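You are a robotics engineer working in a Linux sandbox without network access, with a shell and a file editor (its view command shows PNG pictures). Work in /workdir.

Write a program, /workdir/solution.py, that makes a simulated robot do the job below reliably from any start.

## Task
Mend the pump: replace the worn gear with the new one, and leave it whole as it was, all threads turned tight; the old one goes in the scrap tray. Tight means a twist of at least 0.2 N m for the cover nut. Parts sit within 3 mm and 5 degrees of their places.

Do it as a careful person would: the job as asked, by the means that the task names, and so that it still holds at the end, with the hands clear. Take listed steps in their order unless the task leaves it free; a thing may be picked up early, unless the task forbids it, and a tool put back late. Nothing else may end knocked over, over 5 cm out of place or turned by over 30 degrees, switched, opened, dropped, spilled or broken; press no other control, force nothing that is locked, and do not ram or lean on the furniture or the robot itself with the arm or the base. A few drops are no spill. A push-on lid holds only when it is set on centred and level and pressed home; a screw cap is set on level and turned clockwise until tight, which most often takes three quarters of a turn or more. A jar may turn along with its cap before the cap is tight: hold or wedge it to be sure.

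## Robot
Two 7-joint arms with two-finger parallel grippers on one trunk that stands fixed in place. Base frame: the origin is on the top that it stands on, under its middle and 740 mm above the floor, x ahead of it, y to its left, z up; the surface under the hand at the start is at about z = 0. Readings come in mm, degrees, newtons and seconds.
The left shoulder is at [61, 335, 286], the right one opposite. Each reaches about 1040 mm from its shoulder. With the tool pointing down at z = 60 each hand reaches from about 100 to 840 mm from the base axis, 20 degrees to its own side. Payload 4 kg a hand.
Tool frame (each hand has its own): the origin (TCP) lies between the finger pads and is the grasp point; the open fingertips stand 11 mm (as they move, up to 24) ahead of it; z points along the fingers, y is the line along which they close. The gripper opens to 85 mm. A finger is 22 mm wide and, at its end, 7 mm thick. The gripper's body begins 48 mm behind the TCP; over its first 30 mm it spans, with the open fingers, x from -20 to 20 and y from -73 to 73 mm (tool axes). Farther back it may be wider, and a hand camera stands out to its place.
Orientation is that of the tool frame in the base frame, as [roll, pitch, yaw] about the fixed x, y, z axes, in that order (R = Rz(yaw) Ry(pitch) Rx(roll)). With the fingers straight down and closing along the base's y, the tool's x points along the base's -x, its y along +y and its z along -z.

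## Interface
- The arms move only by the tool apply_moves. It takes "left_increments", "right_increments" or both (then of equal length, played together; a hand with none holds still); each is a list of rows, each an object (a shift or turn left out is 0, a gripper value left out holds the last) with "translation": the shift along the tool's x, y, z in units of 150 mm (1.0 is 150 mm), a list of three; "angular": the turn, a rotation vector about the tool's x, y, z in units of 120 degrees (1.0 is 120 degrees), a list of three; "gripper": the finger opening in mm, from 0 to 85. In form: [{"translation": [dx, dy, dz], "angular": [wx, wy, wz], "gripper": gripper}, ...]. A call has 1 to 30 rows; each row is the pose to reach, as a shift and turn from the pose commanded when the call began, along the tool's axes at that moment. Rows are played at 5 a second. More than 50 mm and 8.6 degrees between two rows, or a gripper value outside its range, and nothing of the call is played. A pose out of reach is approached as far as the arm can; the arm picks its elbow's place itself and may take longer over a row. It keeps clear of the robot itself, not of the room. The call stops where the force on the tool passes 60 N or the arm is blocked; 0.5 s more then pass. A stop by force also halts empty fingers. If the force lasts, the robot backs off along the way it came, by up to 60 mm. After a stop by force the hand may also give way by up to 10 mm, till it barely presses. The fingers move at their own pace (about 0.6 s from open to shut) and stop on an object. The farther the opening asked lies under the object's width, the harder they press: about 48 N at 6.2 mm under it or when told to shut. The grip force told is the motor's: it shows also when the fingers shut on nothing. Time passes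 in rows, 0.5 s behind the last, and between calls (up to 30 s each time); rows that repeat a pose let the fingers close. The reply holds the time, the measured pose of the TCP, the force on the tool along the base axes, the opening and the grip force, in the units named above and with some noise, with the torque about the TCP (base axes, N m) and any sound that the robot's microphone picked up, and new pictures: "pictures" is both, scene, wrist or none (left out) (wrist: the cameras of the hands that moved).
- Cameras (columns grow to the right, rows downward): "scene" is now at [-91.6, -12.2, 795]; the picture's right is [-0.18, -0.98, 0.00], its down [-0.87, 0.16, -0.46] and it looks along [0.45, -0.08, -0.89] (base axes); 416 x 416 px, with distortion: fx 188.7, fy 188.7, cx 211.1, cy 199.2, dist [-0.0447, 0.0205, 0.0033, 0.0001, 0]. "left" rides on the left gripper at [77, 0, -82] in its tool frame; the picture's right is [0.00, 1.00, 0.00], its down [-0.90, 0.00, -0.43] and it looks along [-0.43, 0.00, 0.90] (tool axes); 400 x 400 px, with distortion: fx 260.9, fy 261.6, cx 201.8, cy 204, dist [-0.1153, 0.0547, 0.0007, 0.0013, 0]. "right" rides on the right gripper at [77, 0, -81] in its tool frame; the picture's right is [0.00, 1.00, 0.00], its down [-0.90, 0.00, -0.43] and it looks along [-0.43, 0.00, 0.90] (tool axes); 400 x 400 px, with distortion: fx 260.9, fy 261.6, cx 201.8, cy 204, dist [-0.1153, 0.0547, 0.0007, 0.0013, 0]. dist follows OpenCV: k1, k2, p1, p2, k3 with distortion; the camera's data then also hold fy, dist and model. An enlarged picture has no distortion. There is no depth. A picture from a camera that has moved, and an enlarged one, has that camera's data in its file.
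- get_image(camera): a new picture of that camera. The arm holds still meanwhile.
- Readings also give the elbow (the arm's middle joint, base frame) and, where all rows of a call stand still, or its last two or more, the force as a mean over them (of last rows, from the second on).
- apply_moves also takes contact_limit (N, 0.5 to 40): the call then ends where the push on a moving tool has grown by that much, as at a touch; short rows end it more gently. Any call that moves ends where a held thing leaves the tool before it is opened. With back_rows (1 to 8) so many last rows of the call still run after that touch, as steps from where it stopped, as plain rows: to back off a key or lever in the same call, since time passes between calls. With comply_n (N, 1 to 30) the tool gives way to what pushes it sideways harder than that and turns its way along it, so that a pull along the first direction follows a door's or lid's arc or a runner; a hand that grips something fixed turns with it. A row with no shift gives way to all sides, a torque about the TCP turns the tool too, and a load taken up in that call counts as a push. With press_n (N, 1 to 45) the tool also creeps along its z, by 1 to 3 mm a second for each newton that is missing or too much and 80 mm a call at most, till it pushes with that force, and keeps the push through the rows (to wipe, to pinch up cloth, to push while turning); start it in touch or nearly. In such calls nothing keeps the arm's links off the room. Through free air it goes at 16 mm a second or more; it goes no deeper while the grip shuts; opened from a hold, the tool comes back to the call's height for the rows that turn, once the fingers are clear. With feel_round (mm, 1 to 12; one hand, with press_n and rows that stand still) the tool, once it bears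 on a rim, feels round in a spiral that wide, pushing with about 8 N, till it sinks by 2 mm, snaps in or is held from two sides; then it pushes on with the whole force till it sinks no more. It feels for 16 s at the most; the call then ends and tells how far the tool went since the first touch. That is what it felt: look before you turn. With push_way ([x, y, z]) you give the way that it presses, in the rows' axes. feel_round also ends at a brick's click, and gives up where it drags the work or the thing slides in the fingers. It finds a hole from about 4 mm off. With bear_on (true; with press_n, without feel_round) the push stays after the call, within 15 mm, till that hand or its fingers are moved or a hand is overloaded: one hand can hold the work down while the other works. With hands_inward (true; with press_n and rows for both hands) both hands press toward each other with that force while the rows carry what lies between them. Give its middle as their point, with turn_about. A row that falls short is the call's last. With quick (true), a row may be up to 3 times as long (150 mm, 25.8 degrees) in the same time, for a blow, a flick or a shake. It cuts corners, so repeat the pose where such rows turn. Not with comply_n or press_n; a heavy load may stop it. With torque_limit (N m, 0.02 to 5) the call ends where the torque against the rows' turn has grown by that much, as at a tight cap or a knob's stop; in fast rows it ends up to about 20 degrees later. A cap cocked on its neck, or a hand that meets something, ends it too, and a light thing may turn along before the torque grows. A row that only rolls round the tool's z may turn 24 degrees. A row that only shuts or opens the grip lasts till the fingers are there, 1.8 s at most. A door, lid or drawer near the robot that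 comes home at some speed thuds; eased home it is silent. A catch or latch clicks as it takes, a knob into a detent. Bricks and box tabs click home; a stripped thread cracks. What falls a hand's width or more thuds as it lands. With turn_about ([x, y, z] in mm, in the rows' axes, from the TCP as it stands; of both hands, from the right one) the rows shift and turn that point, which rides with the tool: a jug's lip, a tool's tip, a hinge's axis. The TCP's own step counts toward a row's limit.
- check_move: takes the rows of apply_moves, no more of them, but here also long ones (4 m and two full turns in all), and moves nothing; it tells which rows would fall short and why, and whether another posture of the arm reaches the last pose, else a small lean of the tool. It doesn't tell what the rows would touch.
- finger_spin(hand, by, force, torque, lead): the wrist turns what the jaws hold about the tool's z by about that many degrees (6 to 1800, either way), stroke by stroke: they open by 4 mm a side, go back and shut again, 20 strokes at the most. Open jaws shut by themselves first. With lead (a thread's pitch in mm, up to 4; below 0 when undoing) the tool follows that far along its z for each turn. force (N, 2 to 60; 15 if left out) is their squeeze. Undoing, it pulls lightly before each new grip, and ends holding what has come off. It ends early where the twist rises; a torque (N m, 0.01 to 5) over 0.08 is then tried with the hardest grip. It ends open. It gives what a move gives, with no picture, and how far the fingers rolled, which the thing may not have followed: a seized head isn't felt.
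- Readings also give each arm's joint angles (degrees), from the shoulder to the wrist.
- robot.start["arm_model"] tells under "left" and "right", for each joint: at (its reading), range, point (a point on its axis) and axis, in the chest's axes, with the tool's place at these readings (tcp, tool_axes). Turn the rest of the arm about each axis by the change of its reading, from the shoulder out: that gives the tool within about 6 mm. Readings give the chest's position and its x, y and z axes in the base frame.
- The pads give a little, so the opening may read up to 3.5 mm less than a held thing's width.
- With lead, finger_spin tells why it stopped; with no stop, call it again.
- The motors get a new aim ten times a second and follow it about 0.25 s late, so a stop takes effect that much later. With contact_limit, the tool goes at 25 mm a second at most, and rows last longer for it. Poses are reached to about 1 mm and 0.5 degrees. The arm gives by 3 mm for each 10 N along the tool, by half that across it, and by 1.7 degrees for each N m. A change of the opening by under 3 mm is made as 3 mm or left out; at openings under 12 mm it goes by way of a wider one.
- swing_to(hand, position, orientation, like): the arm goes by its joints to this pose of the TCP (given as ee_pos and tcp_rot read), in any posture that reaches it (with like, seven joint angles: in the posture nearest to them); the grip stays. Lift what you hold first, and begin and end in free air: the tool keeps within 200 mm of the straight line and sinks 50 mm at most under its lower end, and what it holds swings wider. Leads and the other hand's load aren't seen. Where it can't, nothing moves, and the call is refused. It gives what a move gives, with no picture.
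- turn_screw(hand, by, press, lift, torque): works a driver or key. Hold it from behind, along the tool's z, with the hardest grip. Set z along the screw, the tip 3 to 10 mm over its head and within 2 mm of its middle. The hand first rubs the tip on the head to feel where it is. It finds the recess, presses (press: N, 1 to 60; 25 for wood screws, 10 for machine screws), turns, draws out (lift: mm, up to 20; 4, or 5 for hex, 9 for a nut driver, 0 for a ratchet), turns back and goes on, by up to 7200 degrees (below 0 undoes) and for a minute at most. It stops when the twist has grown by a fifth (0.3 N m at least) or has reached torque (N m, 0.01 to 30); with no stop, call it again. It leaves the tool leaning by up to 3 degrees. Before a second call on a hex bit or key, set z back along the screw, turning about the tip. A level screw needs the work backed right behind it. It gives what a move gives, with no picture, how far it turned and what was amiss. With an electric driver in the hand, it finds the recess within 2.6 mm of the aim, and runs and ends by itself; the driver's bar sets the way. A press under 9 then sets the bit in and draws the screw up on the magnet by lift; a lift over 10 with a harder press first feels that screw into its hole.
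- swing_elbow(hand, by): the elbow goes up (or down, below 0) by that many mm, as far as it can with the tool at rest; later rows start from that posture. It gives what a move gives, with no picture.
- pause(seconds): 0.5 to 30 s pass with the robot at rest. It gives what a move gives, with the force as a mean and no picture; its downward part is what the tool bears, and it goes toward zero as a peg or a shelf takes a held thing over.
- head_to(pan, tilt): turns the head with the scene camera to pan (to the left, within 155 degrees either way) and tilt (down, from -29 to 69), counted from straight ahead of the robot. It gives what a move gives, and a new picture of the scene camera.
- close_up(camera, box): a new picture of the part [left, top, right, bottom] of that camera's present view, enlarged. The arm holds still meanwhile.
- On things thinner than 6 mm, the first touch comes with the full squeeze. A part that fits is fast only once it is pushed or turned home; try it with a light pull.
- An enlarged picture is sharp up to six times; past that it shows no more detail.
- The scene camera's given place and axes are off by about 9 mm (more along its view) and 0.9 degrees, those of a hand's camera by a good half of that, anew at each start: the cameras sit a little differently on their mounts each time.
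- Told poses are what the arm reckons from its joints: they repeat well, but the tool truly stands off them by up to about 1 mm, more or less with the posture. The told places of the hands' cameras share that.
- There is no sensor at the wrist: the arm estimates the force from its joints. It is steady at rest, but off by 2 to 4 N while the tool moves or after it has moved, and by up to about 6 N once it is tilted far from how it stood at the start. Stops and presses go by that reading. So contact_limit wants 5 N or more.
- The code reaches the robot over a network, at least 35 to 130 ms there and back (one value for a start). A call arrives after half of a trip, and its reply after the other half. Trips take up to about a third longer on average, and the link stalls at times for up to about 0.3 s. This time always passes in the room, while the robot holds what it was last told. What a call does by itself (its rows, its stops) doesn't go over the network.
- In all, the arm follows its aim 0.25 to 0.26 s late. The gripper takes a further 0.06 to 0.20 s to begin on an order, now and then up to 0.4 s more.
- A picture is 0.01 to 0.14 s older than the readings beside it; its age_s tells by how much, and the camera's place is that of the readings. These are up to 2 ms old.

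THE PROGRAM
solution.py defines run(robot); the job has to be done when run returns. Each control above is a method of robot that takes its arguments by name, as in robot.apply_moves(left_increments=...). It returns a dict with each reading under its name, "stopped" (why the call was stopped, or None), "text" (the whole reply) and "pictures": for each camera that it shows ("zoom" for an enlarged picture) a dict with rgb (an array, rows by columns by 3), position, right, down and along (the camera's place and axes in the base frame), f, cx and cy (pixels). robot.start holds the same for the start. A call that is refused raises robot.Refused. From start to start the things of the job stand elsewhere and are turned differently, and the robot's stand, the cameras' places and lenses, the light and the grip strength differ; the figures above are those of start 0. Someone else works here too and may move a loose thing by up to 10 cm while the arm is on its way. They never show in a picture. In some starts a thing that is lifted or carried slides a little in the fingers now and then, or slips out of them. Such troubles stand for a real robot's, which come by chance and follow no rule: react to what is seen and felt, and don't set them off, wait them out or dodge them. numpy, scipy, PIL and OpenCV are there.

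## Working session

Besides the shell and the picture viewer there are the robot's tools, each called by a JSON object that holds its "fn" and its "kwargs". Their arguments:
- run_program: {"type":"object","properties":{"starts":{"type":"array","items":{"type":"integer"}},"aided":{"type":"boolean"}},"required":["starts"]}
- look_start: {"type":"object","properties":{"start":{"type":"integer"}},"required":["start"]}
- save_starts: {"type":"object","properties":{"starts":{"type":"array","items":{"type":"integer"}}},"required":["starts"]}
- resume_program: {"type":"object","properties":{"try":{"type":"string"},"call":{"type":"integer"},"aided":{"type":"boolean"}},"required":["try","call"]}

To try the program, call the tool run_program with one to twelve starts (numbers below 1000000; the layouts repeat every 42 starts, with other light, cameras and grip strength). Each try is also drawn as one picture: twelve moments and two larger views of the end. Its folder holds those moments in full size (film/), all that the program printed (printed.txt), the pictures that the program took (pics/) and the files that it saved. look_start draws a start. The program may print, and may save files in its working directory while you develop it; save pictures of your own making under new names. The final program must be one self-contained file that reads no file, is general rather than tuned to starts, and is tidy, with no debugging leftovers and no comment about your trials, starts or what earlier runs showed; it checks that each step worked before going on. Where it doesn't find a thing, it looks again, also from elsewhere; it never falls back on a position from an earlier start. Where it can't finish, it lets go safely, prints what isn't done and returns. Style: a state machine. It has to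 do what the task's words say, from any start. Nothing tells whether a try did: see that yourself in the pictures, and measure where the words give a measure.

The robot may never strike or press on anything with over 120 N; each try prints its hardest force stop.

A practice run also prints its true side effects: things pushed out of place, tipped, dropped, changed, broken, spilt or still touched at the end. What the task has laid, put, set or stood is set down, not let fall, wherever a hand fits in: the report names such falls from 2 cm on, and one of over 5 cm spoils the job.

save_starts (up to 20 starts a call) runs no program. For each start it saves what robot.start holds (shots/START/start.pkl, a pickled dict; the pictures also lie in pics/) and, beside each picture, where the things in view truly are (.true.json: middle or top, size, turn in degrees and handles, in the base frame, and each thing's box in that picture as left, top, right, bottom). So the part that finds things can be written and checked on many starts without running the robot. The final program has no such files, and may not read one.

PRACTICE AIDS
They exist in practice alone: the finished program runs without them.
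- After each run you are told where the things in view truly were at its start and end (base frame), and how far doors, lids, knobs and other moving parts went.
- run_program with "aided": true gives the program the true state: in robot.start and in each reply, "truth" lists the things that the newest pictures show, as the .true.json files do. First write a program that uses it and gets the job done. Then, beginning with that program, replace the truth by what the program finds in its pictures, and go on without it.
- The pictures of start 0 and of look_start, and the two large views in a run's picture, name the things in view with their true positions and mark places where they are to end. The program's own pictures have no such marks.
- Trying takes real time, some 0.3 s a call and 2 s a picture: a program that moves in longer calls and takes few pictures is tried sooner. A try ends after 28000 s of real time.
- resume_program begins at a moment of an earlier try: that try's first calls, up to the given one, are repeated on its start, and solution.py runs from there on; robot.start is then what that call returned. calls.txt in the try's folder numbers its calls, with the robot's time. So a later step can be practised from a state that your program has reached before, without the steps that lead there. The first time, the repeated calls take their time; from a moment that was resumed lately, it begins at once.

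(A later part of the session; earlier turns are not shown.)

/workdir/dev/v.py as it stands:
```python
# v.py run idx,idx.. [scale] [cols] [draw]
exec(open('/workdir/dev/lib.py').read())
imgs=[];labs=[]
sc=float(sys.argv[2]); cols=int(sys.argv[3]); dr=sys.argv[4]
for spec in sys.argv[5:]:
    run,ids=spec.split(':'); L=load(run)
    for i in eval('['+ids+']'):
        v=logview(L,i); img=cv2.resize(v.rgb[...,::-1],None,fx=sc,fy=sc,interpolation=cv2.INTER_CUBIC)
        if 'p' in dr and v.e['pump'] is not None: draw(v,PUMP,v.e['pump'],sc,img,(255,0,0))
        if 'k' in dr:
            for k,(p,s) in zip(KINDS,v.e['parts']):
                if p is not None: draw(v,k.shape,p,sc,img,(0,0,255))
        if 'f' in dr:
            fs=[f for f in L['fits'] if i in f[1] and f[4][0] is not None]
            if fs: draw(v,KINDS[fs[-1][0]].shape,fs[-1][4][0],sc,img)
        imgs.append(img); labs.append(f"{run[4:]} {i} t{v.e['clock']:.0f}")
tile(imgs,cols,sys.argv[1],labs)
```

```bash
cd /workdir; echo === 36; sed -n '/FIT_NEW_GEAR/,$p' runs/022_start36/log.txt | head -48 | cut -c1-230; echo === 37;  grep -A5 "TEST DROP cover nut" runs/022_start37/log.txt | head -20 | cut -c1-200; sed -n '/START_NUT/,$p' runs/022_start37/log.txt | head -48 | cut -c1-200
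```

```text
=== 36
[ 364] FIT_NEW_GEAR 0 call 212
[ 368]   check drive gear [50] 0.95 [262.6 155.6  25.5] y-90.4 t0.0 err [-0.4  0.6  0. ] dyaw -0.4 ttilt 0
[ 370]   check new gear [52] 0.90 [124.2 185.9   0. ] y51.5 t0.0 err [ 0.2 -0.1 -0.5] dyaw -0.5 ttilt 0
[ 376]   take new gear ('right', 'lean 0 gap 11.9') 10
[ 378]   hold new gear [54] 0.90 [ 0.6 -0.1 50.3] tilt 0.4 err [ 0.1 -0.6  0. ] dyaw -0.2 ttilt 1
[ 378]   TEST DROP new gear [262.7 124.5  96. ]
[ 381] Setback while putting the new gear in: the new gear left the fingers.
[ 391]   measure new gear [261.3 123.5  50.9] False [57, 59] 0.48 [262.3 124.2  57.1] y-0.2 t0.2 err [ 0.3  2.2 25.6] dyaw 6.8 ttilt 70
[ 422]   measure new gear [382.  184.2  15. ] False [61, 63] 0.00 [262.3 124.2  57.1] y-0.2 t0.2 err [ 0.3  2.2 25.6] dyaw 6.8 ttilt 70
[ 460]   measure new gear [269.8 144.5  50.9] False [67, 69] 0.51 [262.3 124.2  57.1] y-0.2 t0.2 err [ 0.3  2.2 25.6] dyaw 6.8 ttilt 70
[ 498]   measure new gear [386.4 186.   15. ] False [77, 79] 0.00 [262.3 124.2  57.1] y-0.2 t0.2 err [ 0.3  2.2 25.6] dyaw 6.8 ttilt 70
[ 534]   measure new gear [257.7 116.1  50.9] False [84, 86] 0.48 [262.3 124.2  57.1] y-0.2 t0.2 err [ 0.3  2.2 25.6] dyaw 6.8 ttilt 70
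[ 579]   measure new gear [ 350.4 -844.9   15. ] False [109, 111] 0.22 [262.3 124.2  57.1] y-0.2 t0.2 err [ 0.3  2.2 25.6] dyaw 6.8 ttilt 70
[ 579] Setback while putting the new gear in: the new gear is not to be found.
[ 624]   measure new gear [261.5 123.8  50.9] False [114, 116] 0.46 [262.3 124.2  57.1] y-0.2 t0.2 err [ 0.3  2.2 25.6] dyaw 6.8 ttilt 70
[ 667]   measure new gear [269.8 144.4  50.9] False [120, 122] 0.53 [262.3 124.2  57.1] y-0.2 t0.2 err [ 0.3  2.2 25.6] dyaw 6.8 ttilt 70
[ 702]   measure new gear [386.8 184.7  15. ] False [130, 132] 0.00 [262.3 124.2  57.1] y-0.2 t0.2 err [ 0.3  2.2 25.6] dyaw 6.8 ttilt 70
[ 730]   measure new gear [388.7 196.3  15. ] False [136, 138] 0.00 [262.3 124.2  57.1] y-0.2 t0.2 err [ 0.3  2.2 25.6] dyaw 6.8 ttilt 70
[ 760]   measure new gear [257.8 116.5  50.9] False [141, 143] 0.47 [262.3 124.2  57.1] y-0.2 t0.2 err [ 0.3  2.2 25.6] dyaw 6.8 ttilt 70
[ 806]   measure new gear [ 350.6 -845.4   15. ] False [166, 168] 0.22 [262.3 124.2  57.1] y-0.2 t0.2 err [ 0.3  2.2 25.6] dyaw 6.8 ttilt 70
[ 806] Setback while putting the new gear in: the new gear is not to be found.
[ 850]   measure new gear [261.8 123.9  50.9] False [171, 173] 0.47 [262.3 124.2  57.1] y-0.2 t0.2 err [ 0.3  2.2 25.6] dyaw 6.8 ttilt 70
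[ 893]   measure new gear [269.8 144.4  50.9] False [177, 179] 0.51 [262.3 124.2  57.1] y-0.2 t0.2 err [ 0.3  2.2 25.6] dyaw 6.8 ttilt 70
[ 922]   measure new gear [280.7 147.2  50.9] False [184, 186] 0.50 [262.3 124.2  57.1] y-0.2 t0.2 err [ 0.3  2.2 25.6] dyaw 6.8 ttilt 70
[ 958]   measure new gear [387.1 181.6  15. ] False [191, 193] 0.00 [262.3 124.2  57.1] y-0.2 t0.2 err [ 0.3  2.2 25.6] dyaw 6.8 ttilt 70
[ 980]    check_move: row 3, 4, 5, 6 (row 3: the arm would meet the other arm; short by 29.0 mm and 1.0 degrees; no clear posture reaches the last pose from here; it does w
[ 988]   measure new gear [384.3 191.3  15. ] False [197, 199] 0.00 [262.3 124.2  57.1] y-0.2 t0.2 err [ 0.3  2.2 25.6] dyaw 6.8 ttilt 70
[1034]   measure new gear [ 350.7 -845.3   15. ] False [223, 225] 0.21 [262.3 124.2  57.1] y-0.2 t0.2 err [ 0.3  2.2 25.6] dyaw 6.8 ttilt 70
[1034] Setback while putting the new gear in: the new gear is not to be found.
[1078]   measure new gear [261.8 124.3  50.9] False [228, 230] 0.45 [262.3 124.2  57.1] y-0.2 t0.2 err [ 0.3  2.2 25.6] dyaw 6.8 ttilt 70
[1121]   measure new gear [269.9 144.6  50.9] False [234, 236] 0.55 [262.3 124.2  57.1] y-0.2 t0.2 err [ 0.3  2.2 25.6] dyaw 6.8 ttilt 70
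[1155]   measure new gear [385.7 184.3  15. ] False [244, 246] 0.00 [262.3 124.2  57.1] y-0.2 t0.2 err [ 0.3  2.2 25.6] dyaw 6.8 ttilt 70
[1185]   measure new gear [388.9 196.4  15. ] False [250, 252] 0.00 [262.3 124.2  57.1] y-0.2 t0.2 err [ 0.3  2.2 25.6] dyaw 6.8 ttilt 70
[1214]   measure new gear [257.8 116.5  50.9] False [255, 257] 0.45 [262.3 124.2  57.1] y-0.2 t0.2 err [ 0.3  2.2 25.6] dyaw 6.8 ttilt 70
[1261]   measure new gear [ 350.5 -845.    15. ] False [280, 282] 0.21 [262.3 124.2  57.1] y-0.2 t0.2 err [ 0.3  2.2 25.6] dyaw 6.8 ttilt 70
[1261] Setback while putting the new gear in: the new gear is not to be found.
[1304]   measure new gear [262.1 123.6  50.9] False [285, 287] 0.46 [262.3 124.2  57.1] y-0.2 t0.2 err [ 0.3  2.2 25.6] dyaw 6.8 ttilt 70
[1341]   measure new gear [269.5 144.4  50.9] False [291, 293] 0.51 [262.3 124.2  57.1] y-0.2 t0.2 err [ 0.3  2.2 25.6] dyaw 6.8 ttilt 70
[1370]   measure new gear [386.  184.3  15. ] False [301, 303] 0.00 [262.3 124.2  57.1] y-0.2 t0.2 err [ 0.3  2.2 25.6] dyaw 6.8 ttilt 70
[1396]   measure new gear [388.9 196.2  15. ] False [307, 309] 0.00 [262.3 124.2  57.1] y-0.2 t0.2 err [ 0.3  2.2 25.6] dyaw 6.8 ttilt 70
[1442]   measure new gear [ 350.4 -845.    15. ] False [333, 335] 0.23 [262.3 124.2  57.1] y-0.2 t0.2 err [ 0.3  2.2 25.6] dyaw 6.8 ttilt 70
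[1442] Setback while putting the new gear in: the new gear is not to be found.
[1486]   measure new gear [262.  124.   50.9] False [338, 340] 0.43 [262.3 124.2  57.1] y-0.2 t0.2 err [ 0.3  2.2 25.6] dyaw 6.8 ttilt 70
[1526]   measure new gear [269.7 144.5  50.9] False [344, 346] 0.55 [262.3 124.2  57.1] y-0.2 t0.2 err [ 0.3  2.2 25.6] dyaw 6.8 ttilt 70
[1560]   measure new gear [388.3 181.4  15. ] False [354, 356] 0.00 [262.3 124.2  57.1] y-0.2 t0.2 err [ 0.3  2.2 25.6] dyaw 6.8 ttilt 70
[1581]    check_move: row 3, 4, 5, 6, 7 (row 3: the arm would meet the other arm; short by 10.0 mm and 3.0 degrees; no clear posture reaches the last pose from here; it doe
[1588]   measure new gear [384.3 191.   15. ] False [360, 362] 0.00 [262.3 124.2  57.1] y-0.2 t0.2 err [ 0.3  2.2 25.6] dyaw 6.8 ttilt 70
[1632]   measure new gear [ 350.8 -845.2   15. ] False [386, 388] 0.22 [262.3 124.2  57.1] y-0.2 t0.2 err [ 0.3  2.2 25.6] dyaw 6.8 ttilt 70
=== 37
[ 290]   TEST DROP cover nut [229.5 104.3 120.5]
[ 293] Setback while laying the cover nuts aside: the cover nut left the fingers.
[ 303]   measure cover nut [270.1  40.7  50.9] True [26, 28] 0.88 [287.8  42.4   5.5] y-153.6 t71.5 err [-0.5 -0.6 -1.2] dyaw 7.4 ttilt 71
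[ 303] PARK_COVER 0 call 154
[ 308]   spot cover [127.7  79.2] view 29
[ 311]   check cover [31] 0.86 [262.7 139.6  50.9] y-90.1 t0.0 err [-0.3 -0.4 -0.1] dyaw -0.1 ttilt 0
[ 560] START_NUT 0 call 398
[ 564]   check cover nut [112] 0.00 [368.4 199.6  -0. ] y-150.2 t0.0 err [-90.6 -42.4   0.5] dyaw 1.8 ttilt 90
[ 564] Setback while putting the cover nuts on: the cover nut is no longer where it was.
[ 601]   measure cover nut [280.8  11.   15. ] False [112] 0.00 [368.4 199.6  -0. ] y-150.2 t0.0 err [-90.6 -42.4   0.5] dyaw 1.8 ttilt 90
[ 609]   measure cover nut [297.2  31.1  15. ] False [112] 0.00 [368.4 199.6  -0. ] y-150.2 t0.0 err [-90.6 -42.4   0.5] dyaw 1.8 ttilt 90
[ 621]   measure cover nut [ 296.8 -806.    15. ] False [136, 138] 0.44 [368.4 199.6  -0. ] y-150.2 t0.0 err [-90.6 -42.4   0.5] dyaw 1.8 ttilt 90
[ 640]   measure cover nut [ 309.1 -823.1   15. ] False [154, 156] 0.54 [368.4 199.6  -0. ] y-150.2 t0.0 err [-90.6 -42.4   0.5] dyaw 1.8 ttilt 90
[ 640] Setback while putting the cover nuts on: the cover nut is not to be found.
[ 670]   calibrate left [-1.  -3.9 13.2] [-0.25, 0.13, 0.23] pump [262.4 139.   -0. ] y-90.1 t0.0
[ 680]   measure cover nut [303.3  71.6  50.9] False [154, 156] 0.54 [368.4 199.6  -0. ] y-150.2 t0.0 err [-90.6 -42.4   0.5] dyaw 1.8 ttilt 90
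[ 690]    check_move: row 15, 16, 17, 18 (row 15: the arm would meet the other arm; short by 19.0 mm and 2.0 degrees; no clear posture reaches the last pose from here; it d
[ 714]   measure cover nut [281.7   9.8  15. ] False [154, 156] 0.54 [368.4 199.6  -0. ] y-150.2 t0.0 err [-90.6 -42.4   0.5] dyaw 1.8 ttilt 90
[ 727]   measure cover nut [ 296.7 -805.8   15. ] False [187, 189] 0.46 [368.4 199.6  -0. ] y-150.2 t0.0 err [-90.6 -42.4   0.5] dyaw 1.8 ttilt 90
[ 737] Setback while putting the cover nuts on: the cover nut is not to be found.
[ 766]    check_move: row 3, 4, 5, 6 (row 3: the arm would meet the other arm; short by 16.0 mm and 2.0 degrees; no clear posture reaches the last pose from here; it does w
[ 785]   measure cover nut [283.3   9.8  15. ] False [187, 189] 0.46 [368.4 199.6  -0. ] y-150.2 t0.0 err [-90.6 -42.4   0.5] dyaw 1.8 ttilt 90
[ 799]   measure cover nut [ 296.5 -805.7   15. ] False [227, 229] 0.50 [368.4 199.6  -0. ] y-150.2 t0.0 err [-90.6 -42.4   0.5] dyaw 1.8 ttilt 90
[ 809] Setback while putting the cover nuts on: the cover nut is not to be found.
[ 826]   measure cover nut [301.3  68.4  50.9] False [227, 229] 0.50 [368.4 199.6  -0. ] y-150.2 t0.0 err [-90.6 -42.4   0.5] dyaw 1.8 ttilt 90
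[ 844]    check_move: row 1, 2, 3, 4, 5, 6 (row 1: the arm would meet the other arm; short by 25.0 mm and 6.0 degrees; no clear posture reaches the last pose from here; it 
[ 861]   measure cover nut [281.7  10.1  15. ] False [227, 229] 0.50 [368.4 199.6  -0. ] y-150.2 t0.0 err [-90.6 -42.4   0.5] dyaw 1.8 ttilt 90
[ 876]   measure cover nut [ 296.7 -805.9   15. ] False [268, 270] 0.46 [368.4 199.6  -0. ] y-150.2 t0.0 err [-90.6 -42.4   0.5] dyaw 1.8 ttilt 90
[ 886] Setback while putting the cover nuts on: the cover nut is not to be found.
[ 902]   measure cover nut [301.1  68.8  50.9] False [268, 270] 0.46 [368.4 199.6  -0. ] y-150.2 t0.0 err [-90.6 -42.4   0.5] dyaw 1.8 ttilt 90
[ 923]    check_move: row 2, 3, 4, 5, 6, 7 (row 2: the arm would meet the other arm; short by 17.0 mm and 4.0 degrees; no clear posture reaches the last pose from here; it 
[ 935]   measure cover nut [284.4  10.6  15. ] False [268, 270] 0.46 [368.4 199.6  -0. ] y-150.2 t0.0 err [-90.6 -42.4   0.5] dyaw 1.8 ttilt 90
[ 949]   measure cover nut [ 296.8 -806.    15. ] False [309, 311] 0.44 [368.4 199.6  -0. ] y-150.2 t0.0 err [-90.6 -42.4   0.5] dyaw 1.8 ttilt 90
[ 959] Setback while putting the cover nuts on: the cover nut is not to be found.
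[1011]   measure cover nut [283.7   9.5  15. ] False [309, 311] 0.44 [368.4 199.6  -0. ] y-150.2 t0.0 err [-90.6 -42.4   0.5] dyaw 1.8 ttilt 90
[1026]   measure cover nut [ 296.6 -805.8   15. ] False [349, 351] 0.48 [368.4 199.6  -0. ] y-150.2 t0.0 err [-90.6 -42.4   0.5] dyaw 1.8 ttilt 90
[1036] Setback while putting the cover nuts on: the cover nut is not to be found.
[1062]    check_move: row 15, 16, 17, 18 (row 15: the arm would meet the other arm; short by 26.0 mm and 3.0 degrees; no clear posture reaches the last pose from here; it d
[1069]    check_move: row 3, 4, 5, 6, 7, 8 (row 3: the arm would meet the other arm; short by 23.0 mm and 1.0 degrees; no clear posture reaches the last pose from here; it 
[1089]   measure cover nut [-319.3 -496.7   15. ] False [349, 351] 0.48 [368.4 199.6  -0. ] y-150.2 t0.0 err [-90.6 -42.4   0.5] dyaw 1.8 ttilt 90
[1110]   measure cover nut [ 296.8 -805.7   15. ] False [389, 391] 0.46 [368.4 199.6  -0. ] y-150.2 t0.0 err [-90.6 -42.4   0.5] dyaw 1.8 ttilt 90
[1120] Setback while putting the cover nuts on: the cover nut is not to be found.
[1147]    check_move: row 15, 16, 17, 18 (row 15: the arm would meet the other arm; short by 27.0 mm and 3.0 degrees; no clear posture reaches the last pose from here; it d
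[1153]    check_move: row 3, 4, 5, 6, 7, 8 (row 3: the arm would meet the other arm; short by 25.0 mm and 1.0 degrees; no clear posture reaches the last pose from here)
[1162]   measure cover nut [286.1  73.3  50.9] False [389, 391] 0.46 [368.4 199.6  -0. ] y-150.2 t0.0 err [-90.6 -42.4   0.5] dyaw 1.8 ttilt 90
[1174]   measure cover nut [-322.  -496.4   15. ] False [389, 391] 0.46 [368.4 199.6  -0. ] y-150.2 t0.0 err [-90.6 -42.4   0.5] dyaw 1.8 ttilt 90
[1194]   measure cover nut [ 296.9 -805.9   15. ] False [430, 432] 0.44 [368.4 199.6  -0. ] y-150.2 t0.0 err [-90.6 -42.4   0.5] dyaw 1.8 ttilt 90
[1204] Setback while putting the cover nuts on: the cover nut is not to be found.
[1231]    check_move: row 15, 16, 17, 18 (row 15: the arm would meet the other arm; short by 30.0 mm and 3.0 degrees; no clear posture reaches the last pose from here; it d
[1237]    check_move: row 3, 4, 5, 6, 7, 8 (row 3: the arm would meet the other arm; short by 28.0 mm and 1.0 degrees; no clear posture reaches the last pose from here)
[1256]   measure cover nut [-320.2 -496.7   15. ] False [430, 432] 0.44 [368.4 199.6  -0. ] y-150.2 t0.0 err [-90.6 -42.4   0.5] dyaw 1.8 ttilt 90
[1275]   measure cover nut [ 296.7 -805.8   15. ] False [470, 472] 0.48 [368.4 199.6  -0. ] y-150.2 t0.0 err [-90.6 -42.4   0.5] dyaw 1.8 ttilt 90
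[1285] Setback while putting the cover nuts on: the cover nut is not to be found.
[1311]    check_move: row 15, 16, 17, 18 (row 15: the arm would meet the other arm; short by 35.0 mm and 4.0 degrees; no clear posture reaches the last pose from here; it d
```

```bash
cd /workdir; python3 dev/v.py /tmp/a.png 0.8 5 f 022_start36:56,57,58,59,67 022_start37:111,113,114,115,116 022_start37:136,156,120,121,122 022_start35:80,82,103,111,113; sed -n '/FIT_COVER/,$p' runs/022_start35/log.txt | sed -n '14,40p' | cut -c1-200;  sed -n '/FIT_COVER/,$p' runs/022_start16/log.txt | sed -n '14,30p' | cut -c1-200; grep -B3 -A12 "take new gear" runs/022_start36/log.txt | tail -22 | cut -c1-200; sed -n '/FIT_COVER/,$p' runs/022_start37/log.txt | head -24 | cut -c1-200
```

```text
[ 630]   take cover None 0
[ 634]   spot cover [ 63.6 135.5] view 121
[ 640]   check cover [123] 0.72 [340.1 107.2  22.1] y-71.7 t179.0 
[ 646]   take cover ('right', 'lean 52 gap 51.9') 362
[ 660]   lowered lean 56 short 6.5
[ 671]   measure cover [213.5  90.3  60. ] False [126, 128] 0.48 [ 71.5 125.6  55.3] y-50.1 t72.0 err [ 56.  -71.2  47.7] dyaw 1.9 ttilt 180
[ 689] Setback while putting the cover on: the left arm fell short: out of reach.
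[ 702]   measure cover [213.5  90.3  60. ] False [131, 133] 0.47 [ 71.5 125.6  55.3] y-50.1 t72.0 err [ 56.  -71.2  47.7] dyaw 1.9 ttilt 180
[ 721] Setback while putting the cover on: the left arm fell short: out of reach.
[ 734]   measure cover [213.5  90.3  60. ] False [136, 138] 0.46 [ 71.5 125.6  55.3] y-50.1 t72.0 err [ 56.  -71.2  47.7] dyaw 1.9 ttilt 180
[ 752] Setback while putting the cover on: the left arm fell short: out of reach.
[ 765]   measure cover [213.5  90.3  60. ] False [141, 143] 0.48 [ 71.5 125.6  55.3] y-50.1 t72.0 err [ 56.  -71.2  47.7] dyaw 1.9 ttilt 180
[ 784] Setback while putting the cover on: the left arm fell short: out of reach.
[ 797]   measure cover [213.5  90.3  60. ] False [146, 148] 0.46 [ 71.5 125.6  55.3] y-50.1 t72.0 err [ 56.  -71.2  47.7] dyaw 1.9 ttilt 180
[ 816] Setback while putting the cover on: the left arm fell short: out of reach.
[ 830]   measure cover [213.5  90.3  60. ] False [151, 153] 0.47 [ 71.5 125.6  55.3] y-50.1 t72.0 err [ 56.  -71.2  47.7] dyaw 1.9 ttilt 180
[ 848] Setback while putting the cover on: the left arm fell short: out of reach.
[ 862]   measure cover [213.5  90.3  60. ] False [156, 158] 0.44 [ 71.5 125.6  55.3] y-50.1 t72.0 err [ 56.  -71.2  47.7] dyaw 1.9 ttilt 180
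[ 881] Setback while putting the cover on: the left arm fell short: out of reach.
[ 894]   measure cover [213.5  90.3  60. ] False [161, 163] 0.46 [ 71.5 125.6  55.3] y-50.1 t72.0 err [ 56.  -71.2  47.7] dyaw 1.9 ttilt 180
[ 912] Setback while putting the cover on: the left arm fell short: out of reach.
[ 925]   measure cover [213.5  90.3  60. ] False [166, 168] 0.44 [ 71.5 125.6  55.3] y-50.1 t72.0 err [ 56.  -71.2  47.7] dyaw 1.9 ttilt 180
[ 943] Setback while putting the cover on: the left arm fell short: out of reach.
[ 957]   measure cover [213.5  90.3  60. ] False [171, 173] 0.45 [ 71.5 125.6  55.3] y-50.1 t72.0 err [ 56.  -71.2  47.7] dyaw 1.9 ttilt 180
[ 975] Setback while putting the cover on: the left arm fell short: out of reach.
[ 982] Not done: putting the cover on; putting the cover nuts on; tightening the cover nuts; looking the pump over.
[ 982] cpu 341 s, 174 pictures
[ 555] Setback while putting the cover on: the left arm fell short: out of reach.
[ 567]   measure cover [213.   88.9  60. ] False [104, 106] 0.44 [72.5 87.6 21.8] y-144.9 t179.4 err [ 0.5  0.5 -0.2] dyaw 0.1 ttilt 180
[ 584] Setback while putting the cover on: the left arm fell short: out of reach.
[ 596]   measure cover [213.   88.9  60. ] False [109, 111] 0.42 [72.5 87.6 21.8] y-144.9 t179.4 err [ 0.5  0.5 -0.2] dyaw 0.1 ttilt 180
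[ 614] Setback while putting the cover on: the left arm fell short: out of reach.
[ 625]   measure cover [213.   88.9  60. ] False [114, 116] 0.45 [72.5 87.6 21.8] y-144.9 t179.4 err [ 0.5  0.5 -0.2] dyaw 0.1 ttilt 180
[ 643] Setback while putting the cover on: the left arm fell short: out of reach.
[ 655]   measure cover [213.   88.9  60. ] False [119, 121] 0.44 [72.5 87.6 21.8] y-144.9 t179.4 err [ 0.5  0.5 -0.2] dyaw 0.1 ttilt 180
[ 673] Setback while putting the cover on: the left arm fell short: out of reach.
[ 684]   measure cover [213.   88.9  60. ] False [124, 126] 0.38 [72.5 87.6 21.8] y-144.9 t179.4 err [ 0.5  0.5 -0.2] dyaw 0.1 ttilt 180
[ 702] Setback while putting the cover on: the left arm fell short: out of reach.
[ 713]   measure cover [213.   88.9  60. ] False [129, 131] 0.39 [72.5 87.6 21.8] y-144.9 t179.4 err [ 0.5  0.5 -0.2] dyaw 0.1 ttilt 180
[ 731] Setback while putting the cover on: the left arm fell short: out of reach.
[ 743]   measure cover [213.   88.9  60. ] False [134, 136] 0.42 [72.5 87.6 21.8] y-144.9 t179.4 err [ 0.5  0.5 -0.2] dyaw 0.1 ttilt 180
[ 761] Setback while putting the cover on: the left arm fell short: out of reach.
[ 772]   measure cover [213.   88.9  60. ] False [139, 141] 0.38 [72.5 87.6 21.8] y-144.9 t179.4 err [ 0.5  0.5 -0.2] dyaw 0.1 ttilt 180
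[ 789] Setback while putting the cover on: the left arm fell short: out of reach.
[ 364] FIT_NEW_GEAR 0 call 212
[ 368]   check drive gear [50] 0.95 [262.6 155.6  25.5] y-90.4 t0.0 err [-0.4  0.6  0. ] dyaw -0.4 ttilt 0
[ 370]   check new gear [52] 0.90 [124.2 185.9   0. ] y51.5 t0.0 err [ 0.2 -0.1 -0.5] dyaw -0.5 ttilt 0
[ 376]   take new gear ('right', 'lean 0 gap 11.9') 10
[ 378]   hold new gear [54] 0.90 [ 0.6 -0.1 50.3] tilt 0.4 err [ 0.1 -0.6  0. ] dyaw -0.2 ttilt 1
[ 378]   TEST DROP new gear [262.7 124.5  96. ]
[ 381] Setback while putting the new gear in: the new gear left the fingers.
[ 391]   measure new gear [261.3 123.5  50.9] False [57, 59] 0.48 [262.3 124.2  57.1] y-0.2 t0.2 err [ 0.3  2.2 25.6] dyaw 6.8 ttilt 70
[ 422]   measure new gear [382.  184.2  15. ] False [61, 63] 0.00 [262.3 124.2  57.1] y-0.2 t0.2 err [ 0.3  2.2 25.6] dyaw 6.8 ttilt 70
[ 460]   measure new gear [269.8 144.5  50.9] False [67, 69] 0.51 [262.3 124.2  57.1] y-0.2 t0.2 err [ 0.3  2.2 25.6] dyaw 6.8 ttilt 70
[ 498]   measure new gear [386.4 186.   15. ] False [77, 79] 0.00 [262.3 124.2  57.1] y-0.2 t0.2 err [ 0.3  2.2 25.6] dyaw 6.8 ttilt 70
[ 534]   measure new gear [257.7 116.1  50.9] False [84, 86] 0.48 [262.3 124.2  57.1] y-0.2 t0.2 err [ 0.3  2.2 25.6] dyaw 6.8 ttilt 70
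[ 579]   measure new gear [ 350.4 -844.9   15. ] False [109, 111] 0.22 [262.3 124.2  57.1] y-0.2 t0.2 err [ 0.3  2.2 25.6] dyaw 6.8 ttilt 70
[ 579] Setback while putting the new gear in: the new gear is not to be found.
[ 624]   measure new gear [261.5 123.8  50.9] False [114, 116] 0.46 [262.3 124.2  57.1] y-0.2 t0.2 err [ 0.3  2.2 25.6] dyaw 6.8 ttilt 70
[ 667]   measure new gear [269.8 144.4  50.9] False [120, 122] 0.53 [262.3 124.2  57.1] y-0.2 t0.2 err [ 0.3  2.2 25.6] dyaw 6.8 ttilt 70
[ 534] FIT_COVER 0 call 369
[ 537]   check cover [103] 0.90 [397.2 163.1  -0. ] y-54.6 t0.0 err [ 0.2 -0.9 -0. ] dyaw 0.4 ttilt 0
[ 543]   take cover ('right', 'lean 0 gap 28.1') 2
[ 545]   hold cover [105] 0.90 [ 0.8 -0.7 33. ] tilt 0.1 err [-0.7 -1.1 -0.5] dyaw -0.0 ttilt 0
[ 545]   TEST DROP cover [262.4 139.   82. ]
[ 548] Setback while putting the cover on: the cover left the fingers.
[ 560]   measure cover [262.4 139.   60. ] True [108, 110] 0.84 [262.2 138.5  50.5] y-90.2 t0.4 err [-0.8 -1.4 -0.5] dyaw -0.2 ttilt 0
[ 560] START_NUT 0 call 398
[ 564]   check cover nut [112] 0.00 [368.4 199.6  -0. ] y-150.2 t0.0 err [-90.6 -42.4   0.5] dyaw 1.8 ttilt 90
[ 564] Setback while putting the cover nuts on: the cover nut is no longer where it was.
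[ 601]   measure cover nut [280.8  11.   15. ] False [112] 0.00 [368.4 199.6  -0. ] y-150.2 t0.0 err [-90.6 -42.4   0.5] dyaw 1.8 ttilt 90
[ 609]   measure cover nut [297.2  31.1  15. ] False [112] 0.00 [368.4 199.6  -0. ] y-150.2 t0.0 err [-90.6 -42.4   0.5] dyaw 1.8 ttilt 90
[ 621]   measure cover nut [ 296.8 -806.    15. ] False [136, 138] 0.44 [368.4 199.6  -0. ] y-150.2 t0.0 err [-90.6 -42.4   0.5] dyaw 1.8 ttilt 90
[ 640]   measure cover nut [ 309.1 -823.1   15. ] False [154, 156] 0.54 [368.4 199.6  -0. ] y-150.2 t0.0 err [-90.6 -42.4   0.5] dyaw 1.8 ttilt 90
[ 640] Setback while putting the cover nuts on: the cover nut is not to be found.
[ 670]   calibrate left [-1.  -3.9 13.2] [-0.25, 0.13, 0.23] pump [262.4 139.   -0. ] y-90.1 t0.0
[ 680]   measure cover nut [303.3  71.6  50.9] False [154, 156] 0.54 [368.4 199.6  -0. ] y-150.2 t0.0 err [-90.6 -42.4   0.5] dyaw 1.8 ttilt 90
[ 690]    check_move: row 15, 16, 17, 18 (row 15: the arm would meet the other arm; short by 19.0 mm and 2.0 degrees; no clear posture reaches the last pose from here; it d
[ 714]   measure cover nut [281.7   9.8  15. ] False [154, 156] 0.54 [368.4 199.6  -0. ] y-150.2 t0.0 err [-90.6 -42.4   0.5] dyaw 1.8 ttilt 90
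[ 727]   measure cover nut [ 296.7 -805.8   15. ] False [187, 189] 0.46 [368.4 199.6  -0. ] y-150.2 t0.0 err [-90.6 -42.4   0.5] dyaw 1.8 ttilt 90
[ 737] Setback while putting the cover nuts on: the cover nut is not to be found.
[ 766]    check_move: row 3, 4, 5, 6 (row 3: the arm would meet the other arm; short by 16.0 mm and 2.0 degrees; no clear posture reaches the last pose from here; it does w
[ 785]   measure cover nut [283.3   9.8  15. ] False [187, 189] 0.46 [368.4 199.6  -0. ] y-150.2 t0.0 err [-90.6 -42.4   0.5] dyaw 1.8 ttilt 90
[ 799]   measure cover nut [ 296.5 -805.7   15. ] False [227, 229] 0.50 [368.4 199.6  -0. ] y-150.2 t0.0 err [-90.6 -42.4   0.5] dyaw 1.8 ttilt 90
```

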